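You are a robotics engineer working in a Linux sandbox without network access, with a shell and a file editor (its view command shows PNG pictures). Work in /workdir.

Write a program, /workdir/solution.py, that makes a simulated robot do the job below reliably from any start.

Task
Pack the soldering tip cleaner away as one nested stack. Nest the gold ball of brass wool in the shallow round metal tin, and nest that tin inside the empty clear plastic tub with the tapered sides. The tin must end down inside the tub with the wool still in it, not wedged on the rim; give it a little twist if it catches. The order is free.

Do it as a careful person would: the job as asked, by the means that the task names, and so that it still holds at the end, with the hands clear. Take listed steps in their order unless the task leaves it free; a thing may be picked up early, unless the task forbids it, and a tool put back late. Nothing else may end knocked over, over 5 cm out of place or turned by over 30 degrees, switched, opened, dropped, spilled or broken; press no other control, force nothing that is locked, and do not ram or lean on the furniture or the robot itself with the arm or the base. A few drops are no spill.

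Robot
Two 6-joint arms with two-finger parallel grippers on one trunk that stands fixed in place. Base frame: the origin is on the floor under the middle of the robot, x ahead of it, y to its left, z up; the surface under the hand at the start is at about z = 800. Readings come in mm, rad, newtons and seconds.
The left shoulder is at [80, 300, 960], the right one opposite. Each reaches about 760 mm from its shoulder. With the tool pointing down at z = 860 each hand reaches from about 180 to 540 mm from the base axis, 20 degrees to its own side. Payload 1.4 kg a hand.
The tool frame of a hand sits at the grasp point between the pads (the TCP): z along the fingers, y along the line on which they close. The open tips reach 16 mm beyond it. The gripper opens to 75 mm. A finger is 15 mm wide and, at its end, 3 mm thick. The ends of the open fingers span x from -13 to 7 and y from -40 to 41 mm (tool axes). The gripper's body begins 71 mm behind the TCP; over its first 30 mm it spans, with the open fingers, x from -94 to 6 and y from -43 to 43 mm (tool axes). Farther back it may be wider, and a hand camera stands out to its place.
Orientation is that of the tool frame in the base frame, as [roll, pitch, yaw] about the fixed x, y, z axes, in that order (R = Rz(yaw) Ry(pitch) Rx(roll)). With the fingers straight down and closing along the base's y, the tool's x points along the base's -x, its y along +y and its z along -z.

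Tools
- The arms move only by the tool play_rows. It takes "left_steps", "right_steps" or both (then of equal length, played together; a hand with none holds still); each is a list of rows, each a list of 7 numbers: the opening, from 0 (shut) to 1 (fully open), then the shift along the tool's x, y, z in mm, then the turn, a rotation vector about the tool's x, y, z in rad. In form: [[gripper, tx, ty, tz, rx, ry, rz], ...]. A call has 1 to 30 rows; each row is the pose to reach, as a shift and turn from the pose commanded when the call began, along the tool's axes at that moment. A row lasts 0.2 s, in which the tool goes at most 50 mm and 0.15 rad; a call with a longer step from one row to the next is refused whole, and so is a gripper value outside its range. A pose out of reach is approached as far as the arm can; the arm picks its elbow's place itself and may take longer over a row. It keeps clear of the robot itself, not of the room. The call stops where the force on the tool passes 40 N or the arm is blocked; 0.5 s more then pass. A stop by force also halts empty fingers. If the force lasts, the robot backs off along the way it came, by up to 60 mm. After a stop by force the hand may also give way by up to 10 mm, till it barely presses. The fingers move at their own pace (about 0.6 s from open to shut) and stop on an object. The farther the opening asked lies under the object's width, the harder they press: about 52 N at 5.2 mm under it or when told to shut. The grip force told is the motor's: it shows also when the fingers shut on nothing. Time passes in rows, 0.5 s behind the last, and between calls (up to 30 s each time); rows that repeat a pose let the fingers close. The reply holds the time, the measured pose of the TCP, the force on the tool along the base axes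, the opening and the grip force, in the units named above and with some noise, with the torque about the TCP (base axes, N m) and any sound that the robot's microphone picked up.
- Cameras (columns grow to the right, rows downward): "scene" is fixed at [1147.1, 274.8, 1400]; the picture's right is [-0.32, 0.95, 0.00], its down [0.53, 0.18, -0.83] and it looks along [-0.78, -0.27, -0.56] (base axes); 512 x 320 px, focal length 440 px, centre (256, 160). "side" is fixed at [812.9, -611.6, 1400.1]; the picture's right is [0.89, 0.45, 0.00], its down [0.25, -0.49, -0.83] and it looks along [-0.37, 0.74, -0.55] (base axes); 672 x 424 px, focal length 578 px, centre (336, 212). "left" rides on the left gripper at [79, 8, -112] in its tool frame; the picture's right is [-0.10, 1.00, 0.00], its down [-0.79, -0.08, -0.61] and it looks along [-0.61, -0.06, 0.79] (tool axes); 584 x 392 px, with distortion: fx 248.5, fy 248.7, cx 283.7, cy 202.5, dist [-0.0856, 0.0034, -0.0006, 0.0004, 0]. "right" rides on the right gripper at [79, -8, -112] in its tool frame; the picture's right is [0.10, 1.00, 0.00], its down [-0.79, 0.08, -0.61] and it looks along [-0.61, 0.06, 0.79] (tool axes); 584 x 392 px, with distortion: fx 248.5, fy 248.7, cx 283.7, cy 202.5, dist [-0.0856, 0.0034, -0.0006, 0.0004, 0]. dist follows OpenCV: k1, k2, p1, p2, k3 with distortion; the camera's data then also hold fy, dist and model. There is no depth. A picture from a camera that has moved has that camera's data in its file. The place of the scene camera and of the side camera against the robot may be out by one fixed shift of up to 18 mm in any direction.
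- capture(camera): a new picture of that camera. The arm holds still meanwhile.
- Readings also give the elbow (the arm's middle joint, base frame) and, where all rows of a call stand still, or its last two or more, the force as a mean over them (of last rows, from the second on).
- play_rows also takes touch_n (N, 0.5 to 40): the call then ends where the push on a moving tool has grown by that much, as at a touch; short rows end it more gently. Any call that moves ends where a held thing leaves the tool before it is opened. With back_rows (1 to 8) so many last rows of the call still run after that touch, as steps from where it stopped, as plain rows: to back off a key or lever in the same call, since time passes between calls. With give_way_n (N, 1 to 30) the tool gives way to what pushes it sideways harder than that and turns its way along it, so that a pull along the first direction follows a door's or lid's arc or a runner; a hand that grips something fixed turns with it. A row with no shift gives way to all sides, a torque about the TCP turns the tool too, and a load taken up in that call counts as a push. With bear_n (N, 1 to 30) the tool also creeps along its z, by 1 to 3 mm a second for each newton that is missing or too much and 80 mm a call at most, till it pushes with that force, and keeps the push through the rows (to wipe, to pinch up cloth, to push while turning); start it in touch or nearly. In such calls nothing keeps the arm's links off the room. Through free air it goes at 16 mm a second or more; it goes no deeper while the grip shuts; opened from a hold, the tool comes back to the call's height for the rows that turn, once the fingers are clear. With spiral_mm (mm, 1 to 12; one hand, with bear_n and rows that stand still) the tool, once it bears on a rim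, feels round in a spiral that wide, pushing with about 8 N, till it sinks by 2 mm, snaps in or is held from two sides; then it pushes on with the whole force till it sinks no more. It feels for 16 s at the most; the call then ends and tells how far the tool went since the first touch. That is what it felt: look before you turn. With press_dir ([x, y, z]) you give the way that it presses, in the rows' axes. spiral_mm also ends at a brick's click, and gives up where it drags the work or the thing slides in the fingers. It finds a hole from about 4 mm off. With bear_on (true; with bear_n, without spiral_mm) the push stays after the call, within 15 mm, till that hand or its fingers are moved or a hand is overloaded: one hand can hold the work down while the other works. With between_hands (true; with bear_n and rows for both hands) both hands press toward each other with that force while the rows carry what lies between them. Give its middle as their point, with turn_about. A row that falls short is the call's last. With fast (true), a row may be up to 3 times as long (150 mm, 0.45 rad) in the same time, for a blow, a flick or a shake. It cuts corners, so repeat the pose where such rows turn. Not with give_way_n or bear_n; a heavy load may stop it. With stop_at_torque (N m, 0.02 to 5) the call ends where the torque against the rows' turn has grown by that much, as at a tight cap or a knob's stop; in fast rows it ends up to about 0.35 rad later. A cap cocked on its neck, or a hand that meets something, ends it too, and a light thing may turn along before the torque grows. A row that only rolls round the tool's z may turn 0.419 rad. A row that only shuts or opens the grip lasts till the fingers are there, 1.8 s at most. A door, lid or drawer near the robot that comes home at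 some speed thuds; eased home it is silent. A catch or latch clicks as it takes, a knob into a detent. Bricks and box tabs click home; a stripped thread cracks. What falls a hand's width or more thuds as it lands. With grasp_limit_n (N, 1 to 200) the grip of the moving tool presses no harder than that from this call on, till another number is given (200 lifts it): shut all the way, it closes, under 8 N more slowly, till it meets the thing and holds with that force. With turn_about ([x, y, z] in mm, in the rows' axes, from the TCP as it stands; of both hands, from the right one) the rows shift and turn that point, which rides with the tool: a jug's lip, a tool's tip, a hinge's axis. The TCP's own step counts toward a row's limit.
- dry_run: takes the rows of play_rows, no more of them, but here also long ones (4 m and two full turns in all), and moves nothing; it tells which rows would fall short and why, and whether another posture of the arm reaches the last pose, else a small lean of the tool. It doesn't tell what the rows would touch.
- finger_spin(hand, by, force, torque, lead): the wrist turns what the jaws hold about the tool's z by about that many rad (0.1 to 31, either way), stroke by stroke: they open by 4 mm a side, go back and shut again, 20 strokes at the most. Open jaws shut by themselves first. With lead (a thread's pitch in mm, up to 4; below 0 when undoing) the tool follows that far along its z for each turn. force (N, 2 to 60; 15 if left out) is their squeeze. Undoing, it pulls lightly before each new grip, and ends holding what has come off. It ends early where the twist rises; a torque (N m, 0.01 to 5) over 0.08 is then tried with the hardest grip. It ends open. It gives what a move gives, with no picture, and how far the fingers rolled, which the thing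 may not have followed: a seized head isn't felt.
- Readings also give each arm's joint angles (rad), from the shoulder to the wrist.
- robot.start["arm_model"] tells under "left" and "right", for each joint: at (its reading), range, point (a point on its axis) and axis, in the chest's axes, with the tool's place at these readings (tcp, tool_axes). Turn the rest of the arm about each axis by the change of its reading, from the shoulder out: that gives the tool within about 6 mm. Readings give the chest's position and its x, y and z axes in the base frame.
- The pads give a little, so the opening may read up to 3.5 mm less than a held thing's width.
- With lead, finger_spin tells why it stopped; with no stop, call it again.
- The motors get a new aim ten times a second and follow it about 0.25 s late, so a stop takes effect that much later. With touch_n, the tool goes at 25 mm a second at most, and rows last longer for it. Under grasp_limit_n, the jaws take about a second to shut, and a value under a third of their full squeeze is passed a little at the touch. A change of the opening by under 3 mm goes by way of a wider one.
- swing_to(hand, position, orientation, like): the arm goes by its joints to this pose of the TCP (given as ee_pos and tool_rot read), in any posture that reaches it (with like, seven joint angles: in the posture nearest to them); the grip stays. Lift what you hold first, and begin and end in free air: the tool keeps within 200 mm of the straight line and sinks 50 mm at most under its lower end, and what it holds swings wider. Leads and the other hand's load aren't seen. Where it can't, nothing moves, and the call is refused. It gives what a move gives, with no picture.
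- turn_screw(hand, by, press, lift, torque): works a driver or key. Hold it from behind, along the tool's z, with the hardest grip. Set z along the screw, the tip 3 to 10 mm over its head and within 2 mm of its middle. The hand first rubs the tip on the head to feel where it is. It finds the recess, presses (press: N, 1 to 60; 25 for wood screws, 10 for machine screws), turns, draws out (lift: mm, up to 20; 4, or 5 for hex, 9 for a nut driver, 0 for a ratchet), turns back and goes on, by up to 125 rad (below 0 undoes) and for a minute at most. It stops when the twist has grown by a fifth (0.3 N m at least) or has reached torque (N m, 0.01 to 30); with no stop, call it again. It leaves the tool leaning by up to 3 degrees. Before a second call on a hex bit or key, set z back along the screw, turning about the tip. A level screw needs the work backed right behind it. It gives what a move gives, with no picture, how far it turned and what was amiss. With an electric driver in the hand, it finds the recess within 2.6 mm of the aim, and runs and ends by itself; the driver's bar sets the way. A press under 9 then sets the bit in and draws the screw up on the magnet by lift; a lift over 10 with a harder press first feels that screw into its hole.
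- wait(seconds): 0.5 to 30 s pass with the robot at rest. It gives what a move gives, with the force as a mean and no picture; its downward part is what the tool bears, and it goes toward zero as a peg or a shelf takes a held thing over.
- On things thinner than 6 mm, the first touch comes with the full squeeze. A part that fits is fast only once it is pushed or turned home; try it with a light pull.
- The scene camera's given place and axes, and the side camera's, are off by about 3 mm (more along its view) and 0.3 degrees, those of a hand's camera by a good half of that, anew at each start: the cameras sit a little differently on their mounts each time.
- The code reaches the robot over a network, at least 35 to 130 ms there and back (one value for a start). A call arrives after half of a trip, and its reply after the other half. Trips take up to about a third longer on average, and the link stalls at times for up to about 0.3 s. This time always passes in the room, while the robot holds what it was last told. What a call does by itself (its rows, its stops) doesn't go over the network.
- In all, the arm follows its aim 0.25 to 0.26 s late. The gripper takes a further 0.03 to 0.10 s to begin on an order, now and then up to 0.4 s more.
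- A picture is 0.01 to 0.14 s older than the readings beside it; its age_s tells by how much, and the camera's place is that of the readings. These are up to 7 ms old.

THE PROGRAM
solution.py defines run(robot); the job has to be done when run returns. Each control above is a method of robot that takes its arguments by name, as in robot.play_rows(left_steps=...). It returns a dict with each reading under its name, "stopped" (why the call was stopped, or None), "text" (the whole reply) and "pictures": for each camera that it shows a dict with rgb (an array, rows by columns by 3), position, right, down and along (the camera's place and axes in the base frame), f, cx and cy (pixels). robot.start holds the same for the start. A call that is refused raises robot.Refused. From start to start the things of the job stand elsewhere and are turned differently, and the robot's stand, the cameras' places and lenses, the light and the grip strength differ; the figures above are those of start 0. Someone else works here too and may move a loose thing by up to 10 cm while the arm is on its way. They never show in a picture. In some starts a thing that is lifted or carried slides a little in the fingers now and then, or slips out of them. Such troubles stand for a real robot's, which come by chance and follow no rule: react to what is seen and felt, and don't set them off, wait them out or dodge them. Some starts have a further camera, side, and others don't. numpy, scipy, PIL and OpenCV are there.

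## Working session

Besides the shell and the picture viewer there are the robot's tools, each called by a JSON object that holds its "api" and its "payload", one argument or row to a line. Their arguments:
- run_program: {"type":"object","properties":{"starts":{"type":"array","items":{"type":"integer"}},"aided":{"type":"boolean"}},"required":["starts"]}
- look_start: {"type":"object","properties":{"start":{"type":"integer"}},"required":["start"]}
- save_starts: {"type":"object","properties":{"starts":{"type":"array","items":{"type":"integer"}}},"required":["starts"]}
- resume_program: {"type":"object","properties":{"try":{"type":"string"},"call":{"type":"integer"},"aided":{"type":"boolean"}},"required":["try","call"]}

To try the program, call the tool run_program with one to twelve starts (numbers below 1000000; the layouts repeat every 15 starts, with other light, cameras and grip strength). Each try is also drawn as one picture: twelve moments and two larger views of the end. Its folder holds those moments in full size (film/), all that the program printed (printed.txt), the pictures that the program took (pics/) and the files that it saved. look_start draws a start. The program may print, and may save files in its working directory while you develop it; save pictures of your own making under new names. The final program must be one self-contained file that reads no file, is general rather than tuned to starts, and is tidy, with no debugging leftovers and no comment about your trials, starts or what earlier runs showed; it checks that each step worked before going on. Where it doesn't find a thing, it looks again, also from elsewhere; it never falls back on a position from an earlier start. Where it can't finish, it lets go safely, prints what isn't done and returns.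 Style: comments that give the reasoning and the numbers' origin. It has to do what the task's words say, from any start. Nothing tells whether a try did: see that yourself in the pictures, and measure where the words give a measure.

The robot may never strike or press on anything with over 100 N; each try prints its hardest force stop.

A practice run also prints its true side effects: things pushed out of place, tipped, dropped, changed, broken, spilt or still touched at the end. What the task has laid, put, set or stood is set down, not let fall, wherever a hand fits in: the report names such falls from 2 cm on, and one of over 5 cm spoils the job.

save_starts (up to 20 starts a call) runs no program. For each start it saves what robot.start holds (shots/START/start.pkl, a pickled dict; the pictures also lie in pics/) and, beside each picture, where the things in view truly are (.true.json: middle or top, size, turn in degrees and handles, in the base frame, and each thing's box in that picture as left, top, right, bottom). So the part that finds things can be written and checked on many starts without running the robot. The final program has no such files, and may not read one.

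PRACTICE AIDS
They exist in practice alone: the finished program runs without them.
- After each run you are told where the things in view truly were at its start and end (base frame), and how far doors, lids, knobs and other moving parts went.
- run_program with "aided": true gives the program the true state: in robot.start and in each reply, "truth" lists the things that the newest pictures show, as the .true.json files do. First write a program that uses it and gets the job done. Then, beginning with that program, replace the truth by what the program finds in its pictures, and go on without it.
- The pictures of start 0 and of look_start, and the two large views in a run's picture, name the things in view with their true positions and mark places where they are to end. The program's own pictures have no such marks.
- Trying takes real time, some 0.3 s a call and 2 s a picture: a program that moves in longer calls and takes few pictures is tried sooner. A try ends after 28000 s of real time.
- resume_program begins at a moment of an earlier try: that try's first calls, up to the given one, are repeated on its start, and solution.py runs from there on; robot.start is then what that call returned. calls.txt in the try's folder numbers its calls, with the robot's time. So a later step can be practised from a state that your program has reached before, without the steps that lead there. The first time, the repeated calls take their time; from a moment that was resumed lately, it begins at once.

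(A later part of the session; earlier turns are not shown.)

View /workdir/v/a.png

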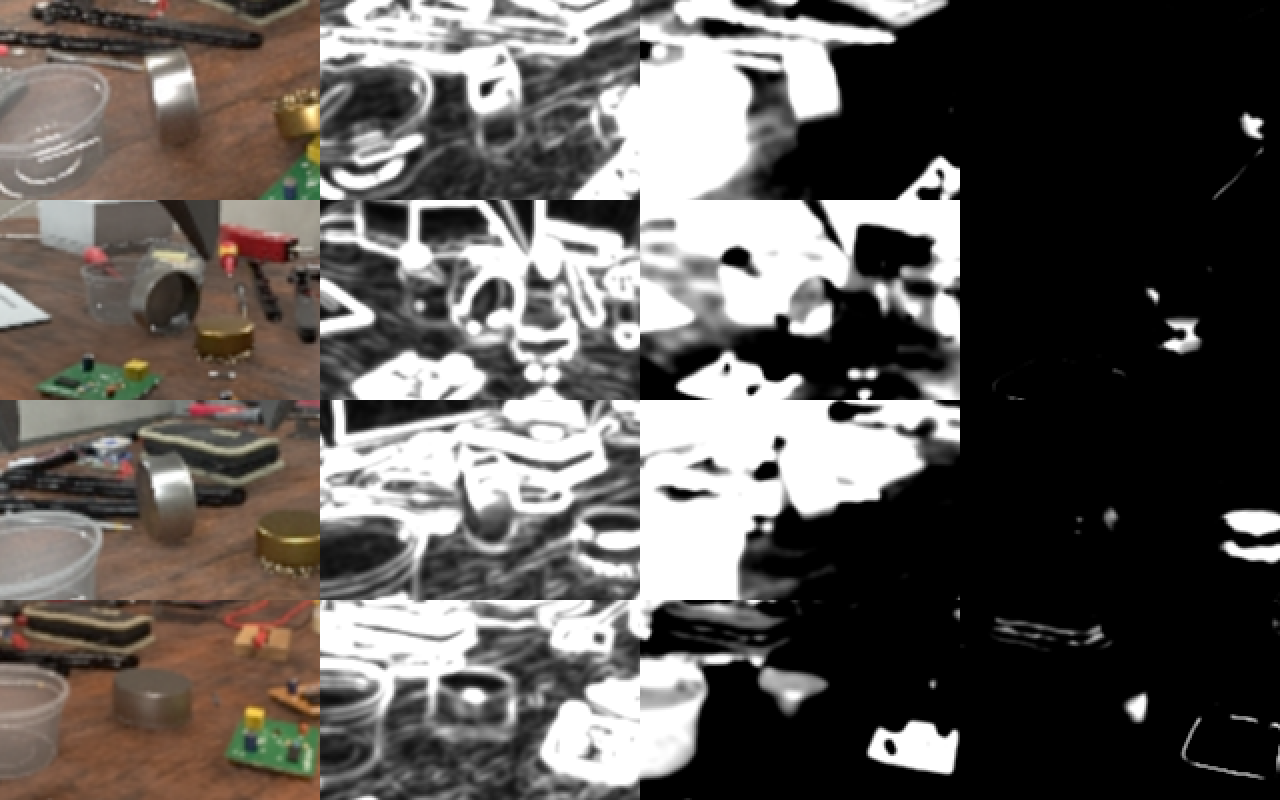

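```bash
cd /workdir && ls -la . src src_old4 && wc -l src/*.py && cat mk.sh mkres.sh
```

```text
.:
total 659028
drwxr-xr-x 12 agent agent      4096 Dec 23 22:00 .
drwxr-xr-x 22 root  root       4096 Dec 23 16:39 ..
-rw-r--r--  1 agent agent       869 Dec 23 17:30 an1.py
-rw-r--r--  1 agent agent      1206 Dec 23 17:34 an2.py
-rw-r--r--  1 agent agent       700 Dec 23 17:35 an3.py
-rw-r--r--  1 agent agent      1343 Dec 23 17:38 an4.py
-rw-r--r--  1 agent agent      1107 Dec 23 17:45 an5.py
-rw-r--r--  1 agent agent      3236 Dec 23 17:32 ba.py
-rw-r--r--  1 agent agent      2648 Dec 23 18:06 calib.py
-rw-r--r--  1 agent agent      1431 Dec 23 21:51 chg.py
-rw-r--r--  1 agent agent      1214 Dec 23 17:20 common.py
-rw-r--r--  1 agent agent      2259 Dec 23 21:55 dat.py
-rw-r--r--  1 agent agent      2554 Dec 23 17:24 exp_base.py
-rw-r--r--  1 agent agent       679 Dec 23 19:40 jl.py
-rw-r--r--  1 agent agent      1253 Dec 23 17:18 kin.py
-rw-r--r--  1 agent agent       826 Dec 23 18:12 lag.py
-rwxr-xr-x  1 agent agent       174 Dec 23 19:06 mk.sh
-rwxr-xr-x  1 agent agent       630 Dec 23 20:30 mkres.sh
-rw-r--r--  1 agent agent       905 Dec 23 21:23 mkset.py
-rw-r--r--  1 agent agent    413048 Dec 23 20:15 n1.pkl
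-rw-r--r--  1 agent agent    525749 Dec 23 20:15 n2.pkl
-rw-r--r--  1 agent agent      1371 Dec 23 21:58 o1.txt
-rw-r--r--  1 agent agent      1347 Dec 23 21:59 o2.txt
-rw-r--r--  1 agent agent      1936 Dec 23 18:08 pairs.py
drwxr-xr-x  2 agent agent      4096 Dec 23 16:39 pics
-rw-r--r--  1 agent agent      1245 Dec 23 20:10 replay.py
drwxr-xr-x 73 agent agent      4096 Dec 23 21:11 runs
-rw-r--r--  1 agent agent 673537977 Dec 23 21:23 set1.pkl
-rw-r--r--  1 agent agent       716 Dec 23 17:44 sheet.py
drwxr-xr-x 22 agent agent      4096 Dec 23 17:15 shots
-rw-r--r--  1 agent agent     62795 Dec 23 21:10 solution.py
drwxr-xr-x  2 agent agent      4096 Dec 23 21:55 src
drwxr-xr-x  2 agent agent      4096 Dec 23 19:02 src_old1
drwxr-xr-x  2 agent agent      4096 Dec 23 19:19 src_old2
drwxr-xr-x  2 agent agent      4096 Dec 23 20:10 src_old3
drwxr-xr-x  2 agent agent      4096 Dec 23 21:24 src_old4
drwxr-xr-x  3 agent agent      4096 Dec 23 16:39 start0
-rw-r--r--  1 agent agent       996 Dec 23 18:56 steps.py
-rw-r--r--  1 agent agent      3613 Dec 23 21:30 stray.py
-rw-r--r--  1 agent agent      2187 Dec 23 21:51 stray2.py
-rw-r--r--  1 agent agent      1533 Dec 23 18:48 sv.py
-rw-r--r--  1 agent agent       477 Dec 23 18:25 t1.py
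-rw-r--r--  1 agent agent      1038 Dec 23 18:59 t10.py
-rw-r--r--  1 agent agent      1254 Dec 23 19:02 t11.py
-rw-r--r--  1 agent agent       347 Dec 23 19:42 t12.py
-rw-r--r--  1 agent agent       995 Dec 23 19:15 t13.py
-rw-r--r--  1 agent agent       615 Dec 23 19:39 t14.py
-rw-r--r--  1 agent agent       577 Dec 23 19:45 t15.py
-rw-r--r--  1 agent agent      1071 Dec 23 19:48 t16.py
-rw-r--r--  1 agent agent       739 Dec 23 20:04 t17.py
-rw-r--r--  1 agent agent      1593 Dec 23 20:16 t18.py
-rw-r--r--  1 agent agent       711 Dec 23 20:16 t19.py
-rw-r--r--  1 agent agent       582 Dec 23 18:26 t2.py
-rw-r--r--  1 agent agent       324 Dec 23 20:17 t20.py
-rw-r--r--  1 agent agent       436 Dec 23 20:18 t21.py
-rw-r--r--  1 agent agent      1156 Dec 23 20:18 t22.py
-rw-r--r--  1 agent agent       825 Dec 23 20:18 t23.py
-rw-r--r--  1 agent agent       766 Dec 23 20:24 t24.py
-rw-r--r--  1 agent agent       494 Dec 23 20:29 t25.py
-rw-r--r--  1 agent agent       635 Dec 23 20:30 t26.py
-rw-r--r--  1 agent agent       506 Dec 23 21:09 t27.py
-rw-r--r--  1 agent agent       607 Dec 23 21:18 t28.py
-rw-r--r--  1 agent agent      1078 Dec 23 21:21 t29.py
-rw-r--r--  1 agent agent       694 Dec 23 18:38 t3.py
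-rw-r--r--  1 agent agent       597 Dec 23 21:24 t30.py
-rw-r--r--  1 agent agent       993 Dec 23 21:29 t31.py
-rw-r--r--  1 agent agent       707 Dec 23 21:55 t32.py
-rw-r--r--  1 agent agent       754 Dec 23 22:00 t33.py
-rw-r--r--  1 agent agent       184 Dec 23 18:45 t4.py
-rw-r--r--  1 agent agent      1355 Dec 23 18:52 t5.py
-rw-r--r--  1 agent agent       785 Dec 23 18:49 t6.py
-rw-r--r--  1 agent agent      1516 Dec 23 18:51 t7.py
-rw-r--r--  1 agent agent       382 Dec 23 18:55 t8.py
-rw-r--r--  1 agent agent       654 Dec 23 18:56 t9.py
-rw-r--r--  1 agent agent       870 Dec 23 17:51 t_mount.py
drwxr-xr-x  2 agent agent      4096 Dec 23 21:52 v

src:
total 148
drwxr-xr-x  2 agent agent  4096 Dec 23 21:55 .
drwxr-xr-x 12 agent agent  4096 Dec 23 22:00 ..
-rw-r--r--  1 agent agent  2212 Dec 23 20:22 00_head.py
-rw-r--r--  1 agent agent  4163 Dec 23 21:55 10_view.py
-rw-r--r--  1 agent agent  4409 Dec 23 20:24 20_track.py
-rw-r--r--  1 agent agent 10457 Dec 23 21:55 30_fit.py
-rw-r--r--  1 agent agent  5102 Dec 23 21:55 35_find.py
-rw-r--r--  1 agent agent  4753 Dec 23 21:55 37_stray.py
-rw-r--r--  1 agent agent  9397 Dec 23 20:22 40_arm.py
-rw-r--r--  1 agent agent  2941 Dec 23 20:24 45_load.py
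-rw-r--r--  1 agent agent 20636 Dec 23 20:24 50_job.py
-rw-r--r--  1 agent agent  3836 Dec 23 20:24 dev.py
-rw-r--r--  1 agent agent  2011 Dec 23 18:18 dev_rec.py
-rw-r--r--  1 agent agent  2534 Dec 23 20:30 dev_resume.py
-rw-r--r--  1 agent agent  2978 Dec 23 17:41 exp1.py
-rw-r--r--  1 agent agent  1229 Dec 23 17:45 exp2.py
-rw-r--r--  1 agent agent  3411 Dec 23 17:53 exp3.py
-rw-r--r--  1 agent agent  4316 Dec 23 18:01 exp4.py
-rw-r--r--  1 agent agent  1111 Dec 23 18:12 exp5.py
-rw-r--r--  1 agent agent  1005 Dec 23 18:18 exp6.py
-rw-r--r--  1 agent agent  1781 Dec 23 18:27 exp7.py
-rw-r--r--  1 agent agent   792 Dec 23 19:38 exp8.py
-rw-r--r--  1 agent agent  1518 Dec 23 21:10 exp_drop.py

src_old4:
total 136
drwxr-xr-x  2 agent agent  4096 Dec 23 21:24 .
drwxr-xr-x 12 agent agent  4096 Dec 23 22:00 ..
-rw-r--r--  1 agent agent  2212 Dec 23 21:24 00_head.py
-rw-r--r--  1 agent agent  4009 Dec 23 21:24 10_view.py
-rw-r--r--  1 agent agent  4409 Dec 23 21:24 20_track.py
-rw-r--r--  1 agent agent  8753 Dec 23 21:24 30_fit.py
-rw-r--r--  1 agent agent  5084 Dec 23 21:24 35_find.py
-rw-r--r--  1 agent agent  9397 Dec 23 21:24 40_arm.py
-rw-r--r--  1 agent agent  2941 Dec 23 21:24 45_load.py
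-rw-r--r--  1 agent agent 20636 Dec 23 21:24 50_job.py
-rw-r--r--  1 agent agent  3836 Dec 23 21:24 dev.py
-rw-r--r--  1 agent agent  2011 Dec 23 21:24 dev_rec.py
-rw-r--r--  1 agent agent  2534 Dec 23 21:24 dev_resume.py
-rw-r--r--  1 agent agent  2978 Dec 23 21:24 exp1.py
-rw-r--r--  1 agent agent  1229 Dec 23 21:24 exp2.py
-rw-r--r--  1 agent agent  3411 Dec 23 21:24 exp3.py
-rw-r--r--  1 agent agent  4316 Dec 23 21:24 exp4.py
-rw-r--r--  1 agent agent  1111 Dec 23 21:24 exp5.py
-rw-r--r--  1 agent agent  1005 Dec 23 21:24 exp6.py
-rw-r--r--  1 agent agent  1781 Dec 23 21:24 exp7.py
-rw-r--r--  1 agent agent   792 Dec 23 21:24 exp8.py
-rw-r--r--  1 agent agent  1518 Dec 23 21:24 exp_drop.py
   62 src/00_head.py
   75 src/10_view.py
   89 src/20_track.py
  189 src/30_fit.py
   99 src/35_find.py
   87 src/37_stray.py
  196 src/40_arm.py
   64 src/45_load.py
  435 src/50_job.py
   67 src/dev.py
   38 src/dev_rec.py
    9 src/dev_resume.py
   52 src/exp1.py
   18 src/exp2.py
   56 src/exp3.py
   68 src/exp4.py
   22 src/exp5.py
   24 src/exp6.py
   37 src/exp7.py
   16 src/exp8.py
   35 src/exp_drop.py
 1738 total
#!/bin/bash
cd /workdir; cat src/[0-9]*.py > solution.py; for a in "$@"; do cat src/$a.py >> solution.py; done; python3 -c "import ast;ast.parse(open('solution.py').read())"
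#!/bin/bash
# mkres.sh RUN : dev build that can be resumed from a try of that start
cd /workdir; python3 - "$1" <<'P'
import pickle,sys
s=pickle.load(open(f'runs/{sys.argv[1]}/log.pkl','rb'))[0]['reply']
s={k:v for k,v in s.items() if k not in('text',)}
open('src/dev_resume.py','w').write('''
START0=%r
_init=Job.__init__
def _resumed(s,robot):
    robot.start=START0; robot.log[0]['reply']=START0; _init(s,robot); r=robot.wait(seconds=0.5)
    for a in s.arms:
        a.reply=r; a.aim=a.joints(); a.opening=a.width/75
        if apart(a.tcp,a.rest)>60: s.arm=a
Job.__init__=_resumed
'''%s)
P
shift; ./mk.sh dev dev_resume "$@"
```

```bash
cd /workdir && cat src/00_head.py src/10_view.py src/20_track.py
```

```text
"""Packs the tip cleaner away: the brass wool into the tin, then that tin into the clear tub.

The things stand near the end of the arms' reach and the wool has only 3 mm of room in the tin,
while a hand lies up to 6 degrees from where it is read. So all is done by the hands' cameras:

1. An arm takes four pictures of the table, works out from them how its hand truly sits, and
   finds the things by their colour and their round outlines.
2. It takes a thing across its diameter, the hand leaning outward for reach. It looks again at
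   each stage of the way, as anything may have been moved or may have slid in the fingers.
3. It centres the load over the vessel, lowers it as far as the fingers fit in, and lets go.

A step that has not worked raises Trouble. The hand is then emptied safely, the table is surveyed
anew, and the work goes on from the state that is seen.

Lengths are in mm and angles in rad. A thing's "foot" is the middle of its underside.
"""
import cv2
import numpy as np
from scipy.optimize import least_squares
from scipy.spatial.transform import Rotation

UP = np.array([0.0, 0.0, 1.0])
FLAT = np.array([1.0, 1.0, 0.0])
TABLE = 800.0


class Trouble(Exception):
    """A step has not worked; the job takes stock and goes on from there."""


# ---------------------------------------------------------------------------------------- geometry

def turn(vector):
    """Rotation matrix of a rotation vector."""
    return cv2.Rodrigues(np.asarray(vector, float))[0]


def turn_vector(matrix):
    return Rotation.from_matrix(matrix).as_rotvec()


def unit(v):
    return v / np.linalg.norm(v, axis=-1, keepdims=True)


def apart(a, b):
    """Distance as seen from above."""
    return np.linalg.norm((a - b) * FLAT, axis=-1)


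def heading(azimuth):
    return np.array([np.cos(azimuth), np.sin(azimuth), 0.0])


def tool_axes(azimuth, tilt):
    """Tool leaning by `tilt` from straight down toward `azimuth`, fingers closing level."""
    return turn(UP * azimuth) @ turn([0.0, -tilt, 0.0]) @ np.diag([-1.0, 1.0, -1.0])


def grid(*spans):
    """All combinations of the given values, one to a row."""
    return np.stack(np.meshgrid(*spans, indexing="ij"), -1).reshape(-1, len(spans))


# ----------------------------------------------------------------------------------------- cameras

class View:
    """A picture with its camera's lens and pose. `free` is 0 where the hand or its load hides the scene."""

    # A finger from its end backward, as (z, least x, thickness) in tool axes; its back is at x = 7.
    FINGER = [(16, -4, 3), (0, -20, 5.5), (-12, -32, 7.5), (-25, -45, 12.5), (-50, -70, 24)]

    def __init__(self, picture, tcp, tool):
        """`tcp` and `tool` are the hand's read pose, by which the picture's own pose was reckoned."""
        self.rgb = np.ascontiguousarray(picture["rgb"], np.uint8)
        self.focal = np.array([picture["f"], picture.get("fy") or picture["f"]], float)
        self.centre = np.array([picture["cx"], picture["cy"]], float)
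        dist = picture.get("dist")
        self.dist = np.zeros(5) if dist is None else np.array(dist, float)
        self.place = np.array(picture["position"], float)
        axes = np.array([picture["right"], picture["down"], picture["along"]], float).T
        self.axes = Rotation.from_matrix(axes).as_matrix()
        self.read = tcp, tool
        self.seat = tool.T @ (self.place - tcp), tool.T @ self.axes
        self.free = np.ones(self.rgb.shape[:2], np.float32)
        self.changed = np.ones_like(self.free)
        self.cache = {}

    def carry(self, tcp, tool):
        """Puts the camera where it is with the hand at this pose."""
        self.place, self.axes = tcp + tool @ self.seat[0], tool @ self.seat[1]

    def project(self, points):
        """Pixels of base-frame points."""
        return self.pixels(np.float32(points - self.place) @ np.float32(self.axes))

    def pixels(self, points):
        """Pixels of points in the camera's axes."""
        depth = np.maximum(points[..., 2], 1e-6)
        # Clipped just outside the picture: farther out the lens polynomial would fold back into it.
        x, y = np.clip(points[..., 0] / depth, -1.6, 1.6), np.clip(points[..., 1] / depth, -1.2, 1.2)
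        k1, k2, p1, p2, k3, fx, fy, cx, cy = np.float32([*self.dist, *self.focal, *self.centre])
        r2 = x * x + y * y
        gain = 1 + r2 * (k1 + r2 * (k2 + r2 * k3)) + 2 * (p1 * y + p2 * x)
        return np.stack([(x * gain + p2 * r2) * fx + cx, (y * gain + p1 * r2) * fy + cy], -1)

    def rays(self, pixels):
        """Unit rays, in the camera's axes, through these pixels."""
        lens = np.array([[self.focal[0], 0, self.centre[0]], [0, self.focal[1], self.centre[1]], [0, 0, 1]])
        flat = cv2.undistortPointsIter(np.asarray(pixels, float).reshape(-1, 1, 2), lens, self.dist,
                                       None, None, (cv2.TERM_CRITERIA_COUNT, 20, 0)).reshape(-1, 2)
        return unit(np.c_[flat, np.ones(len(flat))])

    def patch(self, pixel, wide, high):
        """The picture's log brightness within so many columns and rows of a pixel."""
        grey = np.log(self.rgb.astype(np.float32).mean(2) + 10)
        return cv2.getRectSubPix(cv2.GaussianBlur(grey, (0, 0), 0.7), (2 * wide + 1, 2 * high + 1), pixel.tolist())

    def hide(self, corners):
        """Marks what lies behind a convex body, with 2 pixels to spare."""
        hull = cv2.convexHull(np.round(self.project(corners)).astype(np.int32))
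        cv2.fillConvexPoly(self.free, hull, 0)
        cv2.polylines(self.free, [hull], True, 0, 4)

    def hide_hand(self, tcp, tool, width):
        """Hides both fingers, piece by piece, and the gripper's body, which begins 71 mm behind the TCP."""
        for sign in (-1, 1):
            for ends in zip(self.FINGER, self.FINGER[1:]):
                self.hide([tcp + tool @ [x, sign * (width / 2 + out), z]
                           for z, front, thick in ends for x in (7, front) for out in (0, thick)])
        self.hide(tcp + grid([7, -90], [-70, 70], [-68, -80]) @ tool.T)

    def hide_thing(self, shape, foot, axis):
        side = unit(np.cross(axis, [1.0, 0.0, 0.0]))
        angle = np.linspace(0, 2 * np.pi, 32)[:, None]
        ring = foot + (shape.radius + 1) * (np.cos(angle) * side + np.sin(angle) * np.cross(axis, side))
        self.hide(np.r_[ring, ring + axis * shape.height])


class Mount:
    """How a hand truly sits against its readings, found from its camera's pictures.

    The read axes are out by up to 6 degrees, nearly the same turn in the tool's frame in every
    posture. That turn acts about the wrist, and the read place is right in the starting pose.
    """

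    WRIST = np.array([-43.0, 0.0, -200.0])  # In tool axes, midway between the wrist's two bending joints.

    def __init__(self, first_axes):
        self.first_axes = first_axes
        self.error = np.zeros(3)
        self.known = False

    def offset(self, read_axes, error):
        """True TCP less read TCP."""
        return (read_axes - self.first_axes) @ (self.WRIST - turn(error) @ self.WRIST)

    def true_pose(self, tcp, axes, error=None):
        error = self.error if error is None else error
        return tcp + self.offset(axes, error), axes @ turn(error)

    def read_pose(self, tcp, axes):
        read_axes = axes @ turn(self.error).T
        return tcp - self.offset(read_axes, self.error), read_axes

    @staticmethod
    def features(view):
        """Rays and descriptors of the scene's corners. The gamma brings out the dark table's grain."""
        grey = cv2.cvtColor(view.rgb, cv2.COLOR_RGB2GRAY)
        grey = (255 * (grey / 255.0) ** 0.7).astype(np.uint8)
        mask = cv2.erode(view.free.astype(np.uint8), np.ones((15, 15)))
        points, words = cv2.SIFT_create(nfeatures=1500, contrastThreshold=0.01).detectAndCompute(grey, mask)
        if len(points) < 10:
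            return np.zeros((0, 3)), None
        return view.rays([p.pt for p in points]), words

    @staticmethod
    def match(a, b):
        """Pairs of rays that pass Lowe's ratio test and fit one motion within a pixel (0.004 rad), or None."""
        (rays_a, words_a), (rays_b, words_b) = a, b
        if words_a is None or words_b is None:
            return None
        found = cv2.BFMatcher().knnMatch(words_a, words_b, k=2)
        good = [m for m, n in found if m.distance < 0.75 * n.distance]
        if len(good) < 15:
            return None
        ra, rb = rays_a[[m.queryIdx for m in good]], rays_b[[m.trainIdx for m in good]]
        _, fits = cv2.findEssentialMat(ra[:, :2] / ra[:, 2:], rb[:, :2] / rb[:, 2:], np.eye(3),
                                       cv2.RANSAC, 0.999, 0.004)
        if fits is None or np.count_nonzero(fits) < 12:
            return None
        return ra[fits.ravel() > 0], rb[fits.ravel() > 0]

    def calibrate(self, views):
        """Fits the error so that the rays to shared features meet, and poses the views by it.

        Each view keeps a small error of its own (1 mm, half a degree) for the joints' play.
        """
        frames = [self.features(view) for view in views]
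        pairs = [(i, j, self.match(frames[i], frames[j])) for j in range(len(views)) for i in range(j)]
        pairs = [(i, j, *rays) for i, j, rays in pairs if rays]
        if sum(len(pair[2]) for pair in pairs) < 80:  # Three matches for each of the 27 unknowns.
            raise Trouble("the hand's pictures share too little to calibrate it")

        def residuals(x, soft):
            owns = x[3:].reshape(-1, 6)
            for view, own in zip(views, owns):
                tcp, axes = self.true_pose(*view.read, x[:3])
                view.carry(tcp + own[:3], turn(own[3:]) @ axes)
            out = []
            for i, j, rays_a, rays_b in pairs:
                base = unit(views[j].place - views[i].place)
                a, b = rays_a @ views[i].axes.T, rays_b @ views[j].axes.T
                na, nb = np.cross(base, a), np.cross(base, b)
                out.append(np.sum(na * b, 1) / np.sqrt(np.sum(na * na + nb * nb, 1) + 1e-9))
            # A true match misses by a third of a pixel (0.0012 rad); the logarithm mutes false ones.
            r = np.concatenate(out) / (0.0012 * soft)
            r = np.sign(r) * np.sqrt(2 * np.log1p(r * r / 2))
            return np.r_[r, (owns / [1.0, 1.0, 1.0, 0.008, 0.008, 0.008]).ravel(), x[:3] / 0.1]

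        x = np.r_[self.error, np.zeros(6 * len(views))]
        scale = np.r_[[0.01] * 3, [1.0, 1.0, 1.0, 0.01, 0.01, 0.01] * len(views)]
        for soft in (20.0, 6.0, 2.0, 1.0):  # Lenient at first, while true matches still miss widely.
            x = least_squares(residuals, x, args=(soft,), x_scale=scale, max_nfev=12).x
        residuals(x, 1.0)
        self.error, self.known = x[:3], True
```

```bash
cd /workdir && cat src/30_fit.py src/35_find.py src/37_stray.py
```

```text
# ---------------------------------------------------------------------------------------- the things

class Shape:
    """A round thing as the colour and the edges that it shows.

    It shows `tint` on a level disc of (radius, height) `patch`. `enough` is the score from which a
    match is believed: about two thirds of what the thing scores in plain sight.

    An edge is (part, radius, height, bulge, contrast). `part` is a whole "ring", its "front" two
    thirds, its "near" arc or the two side "walls" (radius and height then run from foot to top).
    The outline of a rounded edge lies `bulge` outside its middle line from wherever it is seen.
    `contrast` is the change of (brightness, warmth) on going outward, or None where the
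    background decides it.
    """

    def __init__(self, name, radius, height, tint, patch, enough, edges):
        self.name, self.radius, self.height = name, radius, height
        self.tint, self.patch, self.enough, self.edges = tint, patch, enough, edges


BRASS, GOLD, GREY = range(3)
LIGHTER, BLUER, WARMER = np.array([1.0, 0.0]), np.array([0.85, -0.55]), np.array([-0.25, 1.0])

# The measures are the things' own: wool 50 x 26, tin 60 x 25 with a rolled rim, tub 70 to 86 x 47.
# Bare metal and clear plastic are both paler and bluer at their rims than the wooden table.
TIN = Shape("tin", 30.0, 25.0, GREY, (22, 26), 0.22, [
    ("rim", 30.3, 25.1, 0.7, WARMER), ("rim", 29.8, 25.0, -1.3, LIGHTER),
    ("base", 28.3, 0.3, 0.7, None), ("walls", (29.2, 29.9), (3.7, 22.0), 0.0, None)])
TUB = Shape("tub", 43.0, 47.0, GREY, (32, 26), 0.17, [
    ("rim", 43.8, 44.2, 1.4, -BLUER), ("rim", 43.8, 44.2, -1.4, BLUER),
    ("base", 34.8, 0.0, 1.0, -BLUER), ("walls", (35.5, 41.1), (1.5, 35.0), 0.0, -BLUER)])
WOOL = Shape("wool", 25.0, 26.0, BRASS, (19, 26), 0.19, [
    ("base", 22.0, 1.4, 1.4, BLUER), ("walls", (23.6, 24.85), (2.5, 14.5), 0.0, BLUER)])
# In the tin the wool hides the far rim; in the tub only its curls show plainly.
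FULL = Shape("tin with the wool", 30.0, 30.0, BRASS, (22, 26), 0.16,
             [("front", *edge[1:]) for edge in TIN.edges[:2]] + TIN.edges[2:])
STACK = Shape("packed tub", 43.0, 47.0, BRASS, (15, 33), 0.15, TUB.edges)


class Loose:
    """A thing as it shows after a fall, any way up and against any background.

    Its skin is a list of rings: (radius, height, facing, tints), facing being 1 on top, 0 on the
    wall and -1 below.
    """

    def __init__(self, shape, skin):
        self.shape, self.skin, self.radius, self.height = shape, skin, shape.radius, shape.height
        self.edges = [(*edge[:4], edge[4] if edge[3] < 0 else None) for edge in shape.edges]

    def half_span(self, cosine):
        """Half its extent along a line that makes this cosine with its axis."""
        return self.radius * np.sqrt(np.maximum(0, 1 - cosine ** 2)) + self.height / 2 * np.abs(cosine)


LOOSE_TIN = Loose(TIN, [(10, 25, 1, [BRASS, GREY]), (21, 25, 1, [BRASS, GREY]), (29.5, 12, 0, [GREY]),
                        (10, 0, -1, [GREY]), (22, 0, -1, [GREY])])
LOOSE_WOOL = Loose(WOOL, [(8, 26, 1, [BRASS]), (18, 26, 1, [BRASS]), (22, 22, 0, [BRASS]), (24.5, 8, 0, [GOLD]),
                          (8, 0, -1, [GOLD]), (17, 0, -1, [GOLD])])


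def outline(view, shape, feet, axes, dense):
    """The edges in the picture, cut into pieces of about 10 mm with `dense` points each.

    Gives pixels and outward normals (poses, pieces, dense, 2), each piece's share of the whole
    length (poses, pieces), and the edge to which each piece belongs.
    """
    axes, to_camera = np.broadcast_to(axes, feet.shape), view.place - feet
    rise = np.sum(to_camera * axes, 1, keepdims=True)
    near = unit(to_camera - axes * rise)
    gap = np.sum(to_camera * near, 1, keepdims=True)
    basis = np.float32(np.stack([near, np.cross(axes, near), axes, -to_camera], 1) @ view.axes)
    curves, lengths, index = [], [], []
    for number, (part, radius, height, bulge, _) in enumerate(shape.edges):
        if part == "walls":  # The two lines at which the sight grazes a cone, one run up and one down.
            slope = (radius[1] - radius[0]) / (height[1] - height[0])
            limb = np.arccos(np.clip((radius[0] + slope * (rise - height[0])) / gap, -0.99, 0.99))
            pieces = 2 * round((height[1] - height[0]) / 7)
            share = np.arange(pieces)[:, None] * dense + np.arange(dense + 1)
            share = 1 - np.abs(share / (pieces * dense / 2) - 1)
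            angle = limb[..., None] * np.repeat([1, -1], pieces // 2)[:, None]
            radius, height = np.interp(share, (0, 1), radius), np.interp(share, (0, 1), height)
            length = np.ones_like(gap)
        else:  # Of an end that faces away only the near arc shows, and nothing of its inside.
            whole, pieces = {"rim": (np.pi, 16), "front": (2.0, 12), "base": (np.pi, 8)}[part]
            facing = (height - rise if part == "base" else rise - height) > 0.15 * gap
            span = np.where(facing, whole, np.arccos(np.minimum(0.9, radius / gap)) - 0.1)
            share = (np.arange(pieces)[:, None] + np.linspace(0, 1, dense + 1)) * 2 / pieces - 1
            angle = (span * np.sign(rise - height))[..., None] * share
            length = span / pieces * 5.5 * (facing | (bulge > 0))
        curve = np.ones((len(feet), pieces, dense + 1, 4), np.float32)
        angle = np.float32(angle)
        curve[..., 0], curve[..., 1], curve[..., 2] = radius * np.cos(angle), radius * np.sin(angle), height
        curves.append(curve.reshape(len(feet), -1, 4))
        lengths.append(np.repeat(length, pieces, 1))
        index += [number] * pieces
    points = (np.concatenate(curves, 1) @ basis).reshape(len(feet), -1, dense + 1, 3)
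    posts = view.pixels(points)
    way = np.diff(posts, axis=2)
    normals = way[..., ::-1] * np.float32([-1, 1]) / (np.hypot(way[..., :1], way[..., 1:]) + 1e-9)
    bulges = np.float32([edge[3] * view.focal[0] for edge in shape.edges])[index, None, None] / points[:, :, 1:, 2:]
    lengths = np.concatenate(lengths, 1)
    return posts[:, :, 1:] - way / 2 + normals * bulges, normals, lengths / lengths.sum(1)[:, None], np.array(index)


def sample(image, pixels):
    """The image's channels at these pixels; 0 outside it."""
    flat = pixels.astype(np.float32).reshape(pixels.shape[0], -1, 2)
    return cv2.remap(image, flat, None, cv2.INTER_LINEAR).reshape(pixels.shape[:-1] + (-1,))


def in_lots(function, *arrays):
    """A function of many poses, worked out 3000 at a time to keep the arrays small."""
    return np.concatenate([function(*(array[first:first + 3000] for array in arrays))
                           for first in range(0, len(arrays[0]), 3000)] or [[]])


def slopes(view, blur):
    """The picture's gradients in (brightness, warmth, greenness), relative to the local light."""
    if blur not in view.cache:
        mix = np.array([[1 / 3, 1 / 3, 1 / 3], [0.8, 0.0, -0.8], [-0.6, 1.2, -0.6]], np.float32)
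        image = cv2.GaussianBlur(view.rgb.astype(np.float32) @ mix.T, (0, 0), blur)
        light = cv2.GaussianBlur(image[..., 0], (0, 0), 12)[..., None] + 10
        view.cache[blur] = [cv2.Sobel(image, -1, *d, ksize=1) * (0.5 + blur / 2) / light for d in ((1, 0), (0, 1))]
    return view.cache[blur]


def evidence(view, shape, feet, axes, blur, dense):
    """How well each piece of outline is borne out, and whether it is in sight: (poses, pieces).

    A change across a piece counts for it; a change along it, as in curls or clutter, counts against.
    The root lets many faint pieces, as of the clear tub, outweigh one glint.
    """
    pixels, normals, shares, index = outline(view, shape, feet, axes, dense)
    by_x, by_y = (sample(image, pixels) for image in slopes(view, blur))
    step = np.mean(by_x * normals[..., :1] + by_y * normals[..., 1:], 2)
    size = np.linalg.norm(step, axis=-1)
    for number, edge in enumerate(shape.edges):
        if edge[4] is not None:
            size[:, index == number] = np.maximum(0, step[:, index == number, :2] @ edge[4])
    speckle = np.mean(np.abs(by_x[..., 0] * normals[..., 1] - by_y[..., 0] * normals[..., 0]), 2)
    worth = np.sqrt(size / (1 + (speckle / 0.08) ** 2) + 0.01) - 0.1
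    return worth, shares, sample(view.free, pixels)[..., 0].min(2) > 0.9


def fit(view, shape, foot, axis=UP, reach=12.0, depth=None):
    """Best pose within `reach` of a guess (`depth` along the sight): foot, axis and mean evidence.

    The five unknowns, three shifts and two leans, are scaled so that one step of each moves the
    outline by a pixel. The known size of the thing gives its distance.
    """
    sight = unit(foot + axis * shape.height / 2 - view.place)
    side = unit(np.cross(sight, axis))
    ahead = np.cross(axis, side)
    pixel = np.linalg.norm(foot - view.place) / view.focal[0]
    deep = pixel * np.linalg.norm(foot - view.place) / shape.radius
    shifts = np.array([side * pixel, np.cross(side, sight) * pixel, sight * deep])
    depth = depth or reach
    slack = np.array([pixel / reach, pixel / reach, deep / depth])
    leans = np.array([side, ahead]) * pixel / shape.radius

    def poses(x):
        axes = unit(axis + x[:, 3:] @ leans)
        return foot + x[:, :3] @ shifts + (axis - axes) * shape.height / 2, axes

    def best(x, blur, dense, wide=False):
        worth, shares, seen = evidence(view, shape, *poses(x), blur, dense)
        if wide:  # A hidden piece counts as a middling one, so that hiding is neither sought nor shunned.
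            worth = np.sum(np.where(seen, worth, 0.15) * shares, 1)
        else:
            shares = (shares * seen)[len(x) // 2]
            worth = worth @ shares / max(shares.sum(), 1 / 3)
        # A light pull toward the guess settles near ties; a calibrated hand leaves 0.03 rad of lean.
        cost = np.sum((x[:, 3:] @ leans / 0.03) ** 2, 1) + np.sum((x[:, :3] * slack) ** 2, 1) / 2
        k = np.argmax(worth - 0.004 * cost)
        return x[k], worth[k]

    def steps(limit, step):
        return np.arange(-np.ceil(limit / step), np.ceil(limit / step) + 0.5) * step

    across = steps(reach / pixel, 1.5)
    x, _ = best(grid(across, across, steps(depth / deep, 1.2), [0], [0]), 1.2, 3, True)
    x, worth = best(x + grid(*[steps(1.5, 0.5)] * 3, [0], [0]), 0.7, 5)
    for step in (0.8, 0.5, 0.3, 0.3, 0.15, 0.08, 0.04):
        x, worth = best(x + grid(*[[-step, 0, step]] * 5), 0.7, 6)
    feet, axes = poses(x[None])
    return feet[0], axes[0], worth


def ramp(value, zero, one):
    return np.clip((value - zero) / (one - zero), 0, 1)


def tints(view):
    """Three maps from 0 to 1: BRASS (curls), GOLD (the wool's smooth side) and GREY.

    Brass has a hue of 0.6 on a scale from red (0) to yellow (1), the table's wood under 0.4. Only
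    curls change in brightness every way, by 0.1 to 0.3 of it a pixel; smooth things by 0.02.
    Smooth brass mirrors the dim room, so unlike yellow paint it is darker than most of the picture.
    """
    if "tints" not in view.cache:
        by_x, by_y = (image[..., 0] for image in slopes(view, 0.7))
        xx, yy, xy = (cv2.GaussianBlur(image, (0, 0), 2.0) for image in (by_x * by_x, by_y * by_y, by_x * by_y))
        speckle = np.sqrt(np.maximum(0, (xx + yy) / 2 - np.sqrt((xx - yy) ** 2 / 4 + xy * xy)))
        red, green, blue = np.moveaxis(cv2.GaussianBlur(view.rgb.astype(np.float32), (0, 0), 1.5), 2, 0)
        colour = (red - blue) / (red + 2)
        hue = (green - blue) / np.maximum(red - blue, 1)
        brass = ramp(speckle, 0.05, 0.12) * ramp(colour, 0.2, 0.35) * ramp(hue, 0.35, 0.5) * ramp(hue, 0.95, 0.8)
        gold = ramp(speckle, 0.1, 0.06) * ramp(colour, 0.4, 0.5) * ramp(hue, 0.45, 0.53) * ramp(hue, 0.8, 0.72)
        view.cache["tints"] = np.dstack([brass, gold, ramp(np.abs(colour), 0.42, 0.25)]).astype(np.float32)
    return view.cache["tints"]


def tint_share(view, points, tint, unseen=0.0):
    """Mean tint of each set of points (sets, n, 3); what is short of a third in sight counts as `unseen`."""
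    pixels = view.project(points)
    seen = sample(view.free, pixels)[..., 0]
    short = np.maximum(0, seen.shape[1] / 3 - seen.sum(1))
    return (np.sum(sample(tints(view), pixels)[..., tint] * seen, 1) + unseen * short) / (seen.sum(1) + short)


def disc(radius, across=7):
    spots = grid(np.linspace(-1, 1, across), np.linspace(-1, 1, across), [0])
    return spots[np.sum(spots * spots, 1) <= 1] * radius


def likeness(view, shape, feet, unseen=0.0):
    """From 0.3 to 1: how well the colour inside the outline suits the thing."""
    radius, height = shape.patch
    return 0.3 + 0.7 * tint_share(view, feet[:, None] + disc(radius) + UP * height, shape.tint, unseen)


def outline_score(view, shape, feet, axes, blur, dense):
    """Mean evidence of the outline in sight; with under 60% of it in sight, the score falls off."""
    worth, shares, seen = evidence(view, shape, feet, axes, blur, dense)
    return np.sum(worth * shares * seen, 1) / np.maximum(np.sum(shares * seen, 1), 0.6)


def search(views, shape, middle, span):
    """The likeliest place of a thing on the table within `span` of `middle`: score and foot.

    The grid's 2.5 mm are two pixels from 300 mm off; the views may disagree by one step of it.
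    Edges are weighed only where over a third of the colour is right, to save time.
    """
    xs, ys = (np.arange(m - s, m + s, 2.5) for m, s in zip(middle, span))
    feet = grid(xs, ys, middle[2:])
    like = np.mean([in_lots(lambda lot: likeness(view, shape, lot), feet) for view in views], 0)
    likely = np.flatnonzero(like > 0.55)
    edges = np.zeros((len(views), len(xs), len(ys)), np.float32)
    for view, chart in zip(views, edges):
        chart.flat[likely] = in_lots(lambda lot: outline_score(view, shape, lot, UP, 1.2, 3), feet[likely])
    score = np.mean([cv2.dilate(chart, np.ones((3, 3))) for chart in edges], 0).ravel() * like
    return score.max(), feet[score.argmax()]


def spot(view, shape, guess, reach):
    """Foot of a thing within `reach` of the guess, or else within the 100 mm that it may have been moved."""
    for wide in (False, True):
        start = search([view], shape, guess, (120, 120))[1] if wide else guess
        foot, _, worth = fit(view, shape, start, reach=reach)
        if worth * likeness(view, shape, foot[None], 1.0)[0] > shape.enough and abs(foot[2] - guess[2]) < reach:
            return foot
    return None


def wool_seated(view, shape, foot):
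    """Whether the wool lies level in the tin; stuck aslant it stands 15 mm higher or more.

    Then the sight lines that pass 11 mm over the far half of a seated wool end in wool too.
    """
    away = np.arctan2(*(foot - view.place)[1::-1])
    sectors = np.array([[heading(away + angle) for angle in np.linspace(a, a + 1.0, 9)] for a in (-1.5, -0.5, 0.5)])
    above = tint_share(view, foot + 20 * sectors + UP * (shape.patch[1] + 11), shape.tint).max()
    return above < 0.65 and likeness(view, shape, foot[None])[0] > 0.6


def bareness(views, feet):
    """How plain the table is within an open hand's 55 mm of each foot: the colour's largest departure, negated."""
    odd = []
    for view in views:
        pixels = view.project(feet[:, None] + disc(55, across=28))
        colours = np.log(sample(view.rgb.astype(np.float32), pixels) + 10)
        departure = np.linalg.norm(colours - np.median(colours, 1, keepdims=True), axis=2)
        seen = sample(view.free, pixels)[..., 0] > 0.9
        odd.append(np.where(seen.mean(1) > 0.8, np.percentile(departure * seen, 98, axis=1), np.inf))
    return -np.min(odd, 0)


# --------------------------------------------------------------------------------- fallen things

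def mark_changes(view, before):
    """Marks where a view differs from an earlier one from about the same place.

    The earlier one is laid over it by way of the table's plane, give or take 3 pixels for what
    stands on the table. Grain and glints then leave under 0.08 in log colour, a new thing over 0.2.
    """
    rows, columns = view.free.shape
    rays = view.rays(grid(np.arange(rows), np.arange(columns))[:, ::-1]) @ view.axes.T
    table = view.place + rays * (FIELD[0][2] - view.place[2]) / np.minimum(rays[:, 2:], -0.05)
    source = before.project(table).reshape(rows, columns, 2)
    new, old = (cv2.GaussianBlur(np.log(image.astype(np.float32) + 10), (0, 0), 1.2)
                for image in (view.rgb, sample(before.rgb, source)))
    gaps = []
    for shift in grid(np.arange(-3, 4), np.arange(-3, 4)):
        gap = new - np.roll(old, shift, (0, 1))
        light = gap.mean(2)
        gaps.append(cv2.GaussianBlur(np.sqrt(light ** 2 + 27 * gap.var(2)), (0, 0), 1.5))
    known = sample(before.free, source)[..., 0] > 0.9
    view.changed = np.where(known, ramp(np.min(gaps, 0), 0.08, 0.2), 0.4).astype(np.float32)


def skin_likeness(view, loose, feet, axes):
    """From 0 to 1: how well the colours suit the thing in these poses, and how new they are there."""
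    to_camera = view.place - feet
    rise = np.sum(unit(to_camera) * axes, 1)
    near = unit(unit(to_camera) - axes * rise[:, None])
    basis = np.stack([near, np.cross(axes, near), axes], 1)
    total = weight = 0.0
    for radius, height, facing, colours in loose.skin:
        ring = [heading(angle) * radius + UP * height for angle in np.linspace(-1, 1, 5) * (2.5 if facing else 0.9)]
        pixels = view.project(feet[:, None] + np.array(ring) @ basis)
        seen, new = (sample(image, pixels)[..., 0] for image in (view.free, view.changed))
        suits = (0.3 + 0.7 * sample(tints(view), pixels)[..., colours].max(-1)) * (0.2 + 0.8 * new)
        area = np.maximum(0, rise * facing) if facing else np.sqrt(1 - rise * rise)
        total, weight = total + area * np.sum(suits * seen, 1), weight + area * np.maximum(seen.sum(1), 2)
    return total / weight


def loose_score(views, loose, centres, axes, blur, dense):
    feet = centres - axes * loose.height / 2
    return (np.mean([outline_score(view, loose, feet, axes, blur, dense) for view in views], 0)
            * np.mean([skin_likeness(view, loose, feet, axes) for view in views], 0))


# Axes about 25 degrees apart, and 15 for a thing on its side.
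WAYS_UP = np.array([heading(2 * np.pi * k / count) * np.sin(tilt) + UP * np.cos(tilt)
                    for tilt, count in zip(np.radians([0, 22, 45, 90, 135, 158, 180]), (1, 7, 13, 24, 13, 7, 1))
                    for k in range(count)])


def find_loose(views, loose, middle, span, top):
    rng = np.random.default_rng(0)
    spots = grid(*(np.arange(m - s, m + s, 5.0) for m, s in zip(middle, span)), middle[2] + np.arange(13, top, 8))
    ball = 12 * np.r_[np.eye(3), -np.eye(3), np.zeros((1, 3))]
    colours = sorted({colour for ring in loose.skin for colour in ring[3]})

    def promise(view, lot):
        pixels = view.project(lot[:, None] + ball)
        return np.mean((0.3 + sample(tints(view), pixels)[..., colours].max(-1)) * sample(view.changed, pixels)[..., 0], 1)

    spots = spots[np.argsort(-in_lots(lambda lot: sum(promise(view, lot) for view in views), spots))[:NSPOT]]
    gap = spots[:, None, 2] - middle[2] - loose.half_span(WAYS_UP[:, 2])
    k, j = np.nonzero(gap > -5)
    centres, axes = spots[k], WAYS_UP[j]

    def score(centres, axes, blur, dense):
        s = in_lots(lambda *lot: loose_score(views, loose, *lot, blur, dense), centres, axes)
        gap = np.abs(centres[:, 2] - middle[2] - loose.half_span(axes[:, 2]))
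        aslant = np.minimum(np.abs(axes[:, 2]), np.hypot(axes[:, 0], axes[:, 1]))
        return s * (1 - 0.15 * ramp(gap, 2, 8)) * (1 - 0.15 * ramp(aslant, 0.03, 0.25))

    s = score(centres, axes, 2.2, 2)
    best = np.argsort(-s)[:300]
    centres, axes = centres[best], axes[best]
    for spread, blur, keep in ((3, 1.7, 150), (2, 1.7, 80), (1.5, 1.2, 40), (1, 1.2, 20), (0.7, 1.2, 10), (0.5, 1.2, 1)):
        steps = rng.normal(size=(len(axes), 40, 6)) * spread
        steps[:, 0] = 0
        centres, axes = centres[:, None] + steps[..., :3], unit(axes[:, None] + steps[..., 3:] / loose.radius)
        s = score(centres.reshape(-1, 3), axes.reshape(-1, 3), blur, 3).reshape(len(axes), -1)
        best = np.argsort(-s.max(1))[:keep]
        centres, axes = centres[best, s.argmax(1)[best]], axes[best, s.argmax(1)[best]]
    return s.max(), centres[0], axes[0]
NSPOT=1500
```

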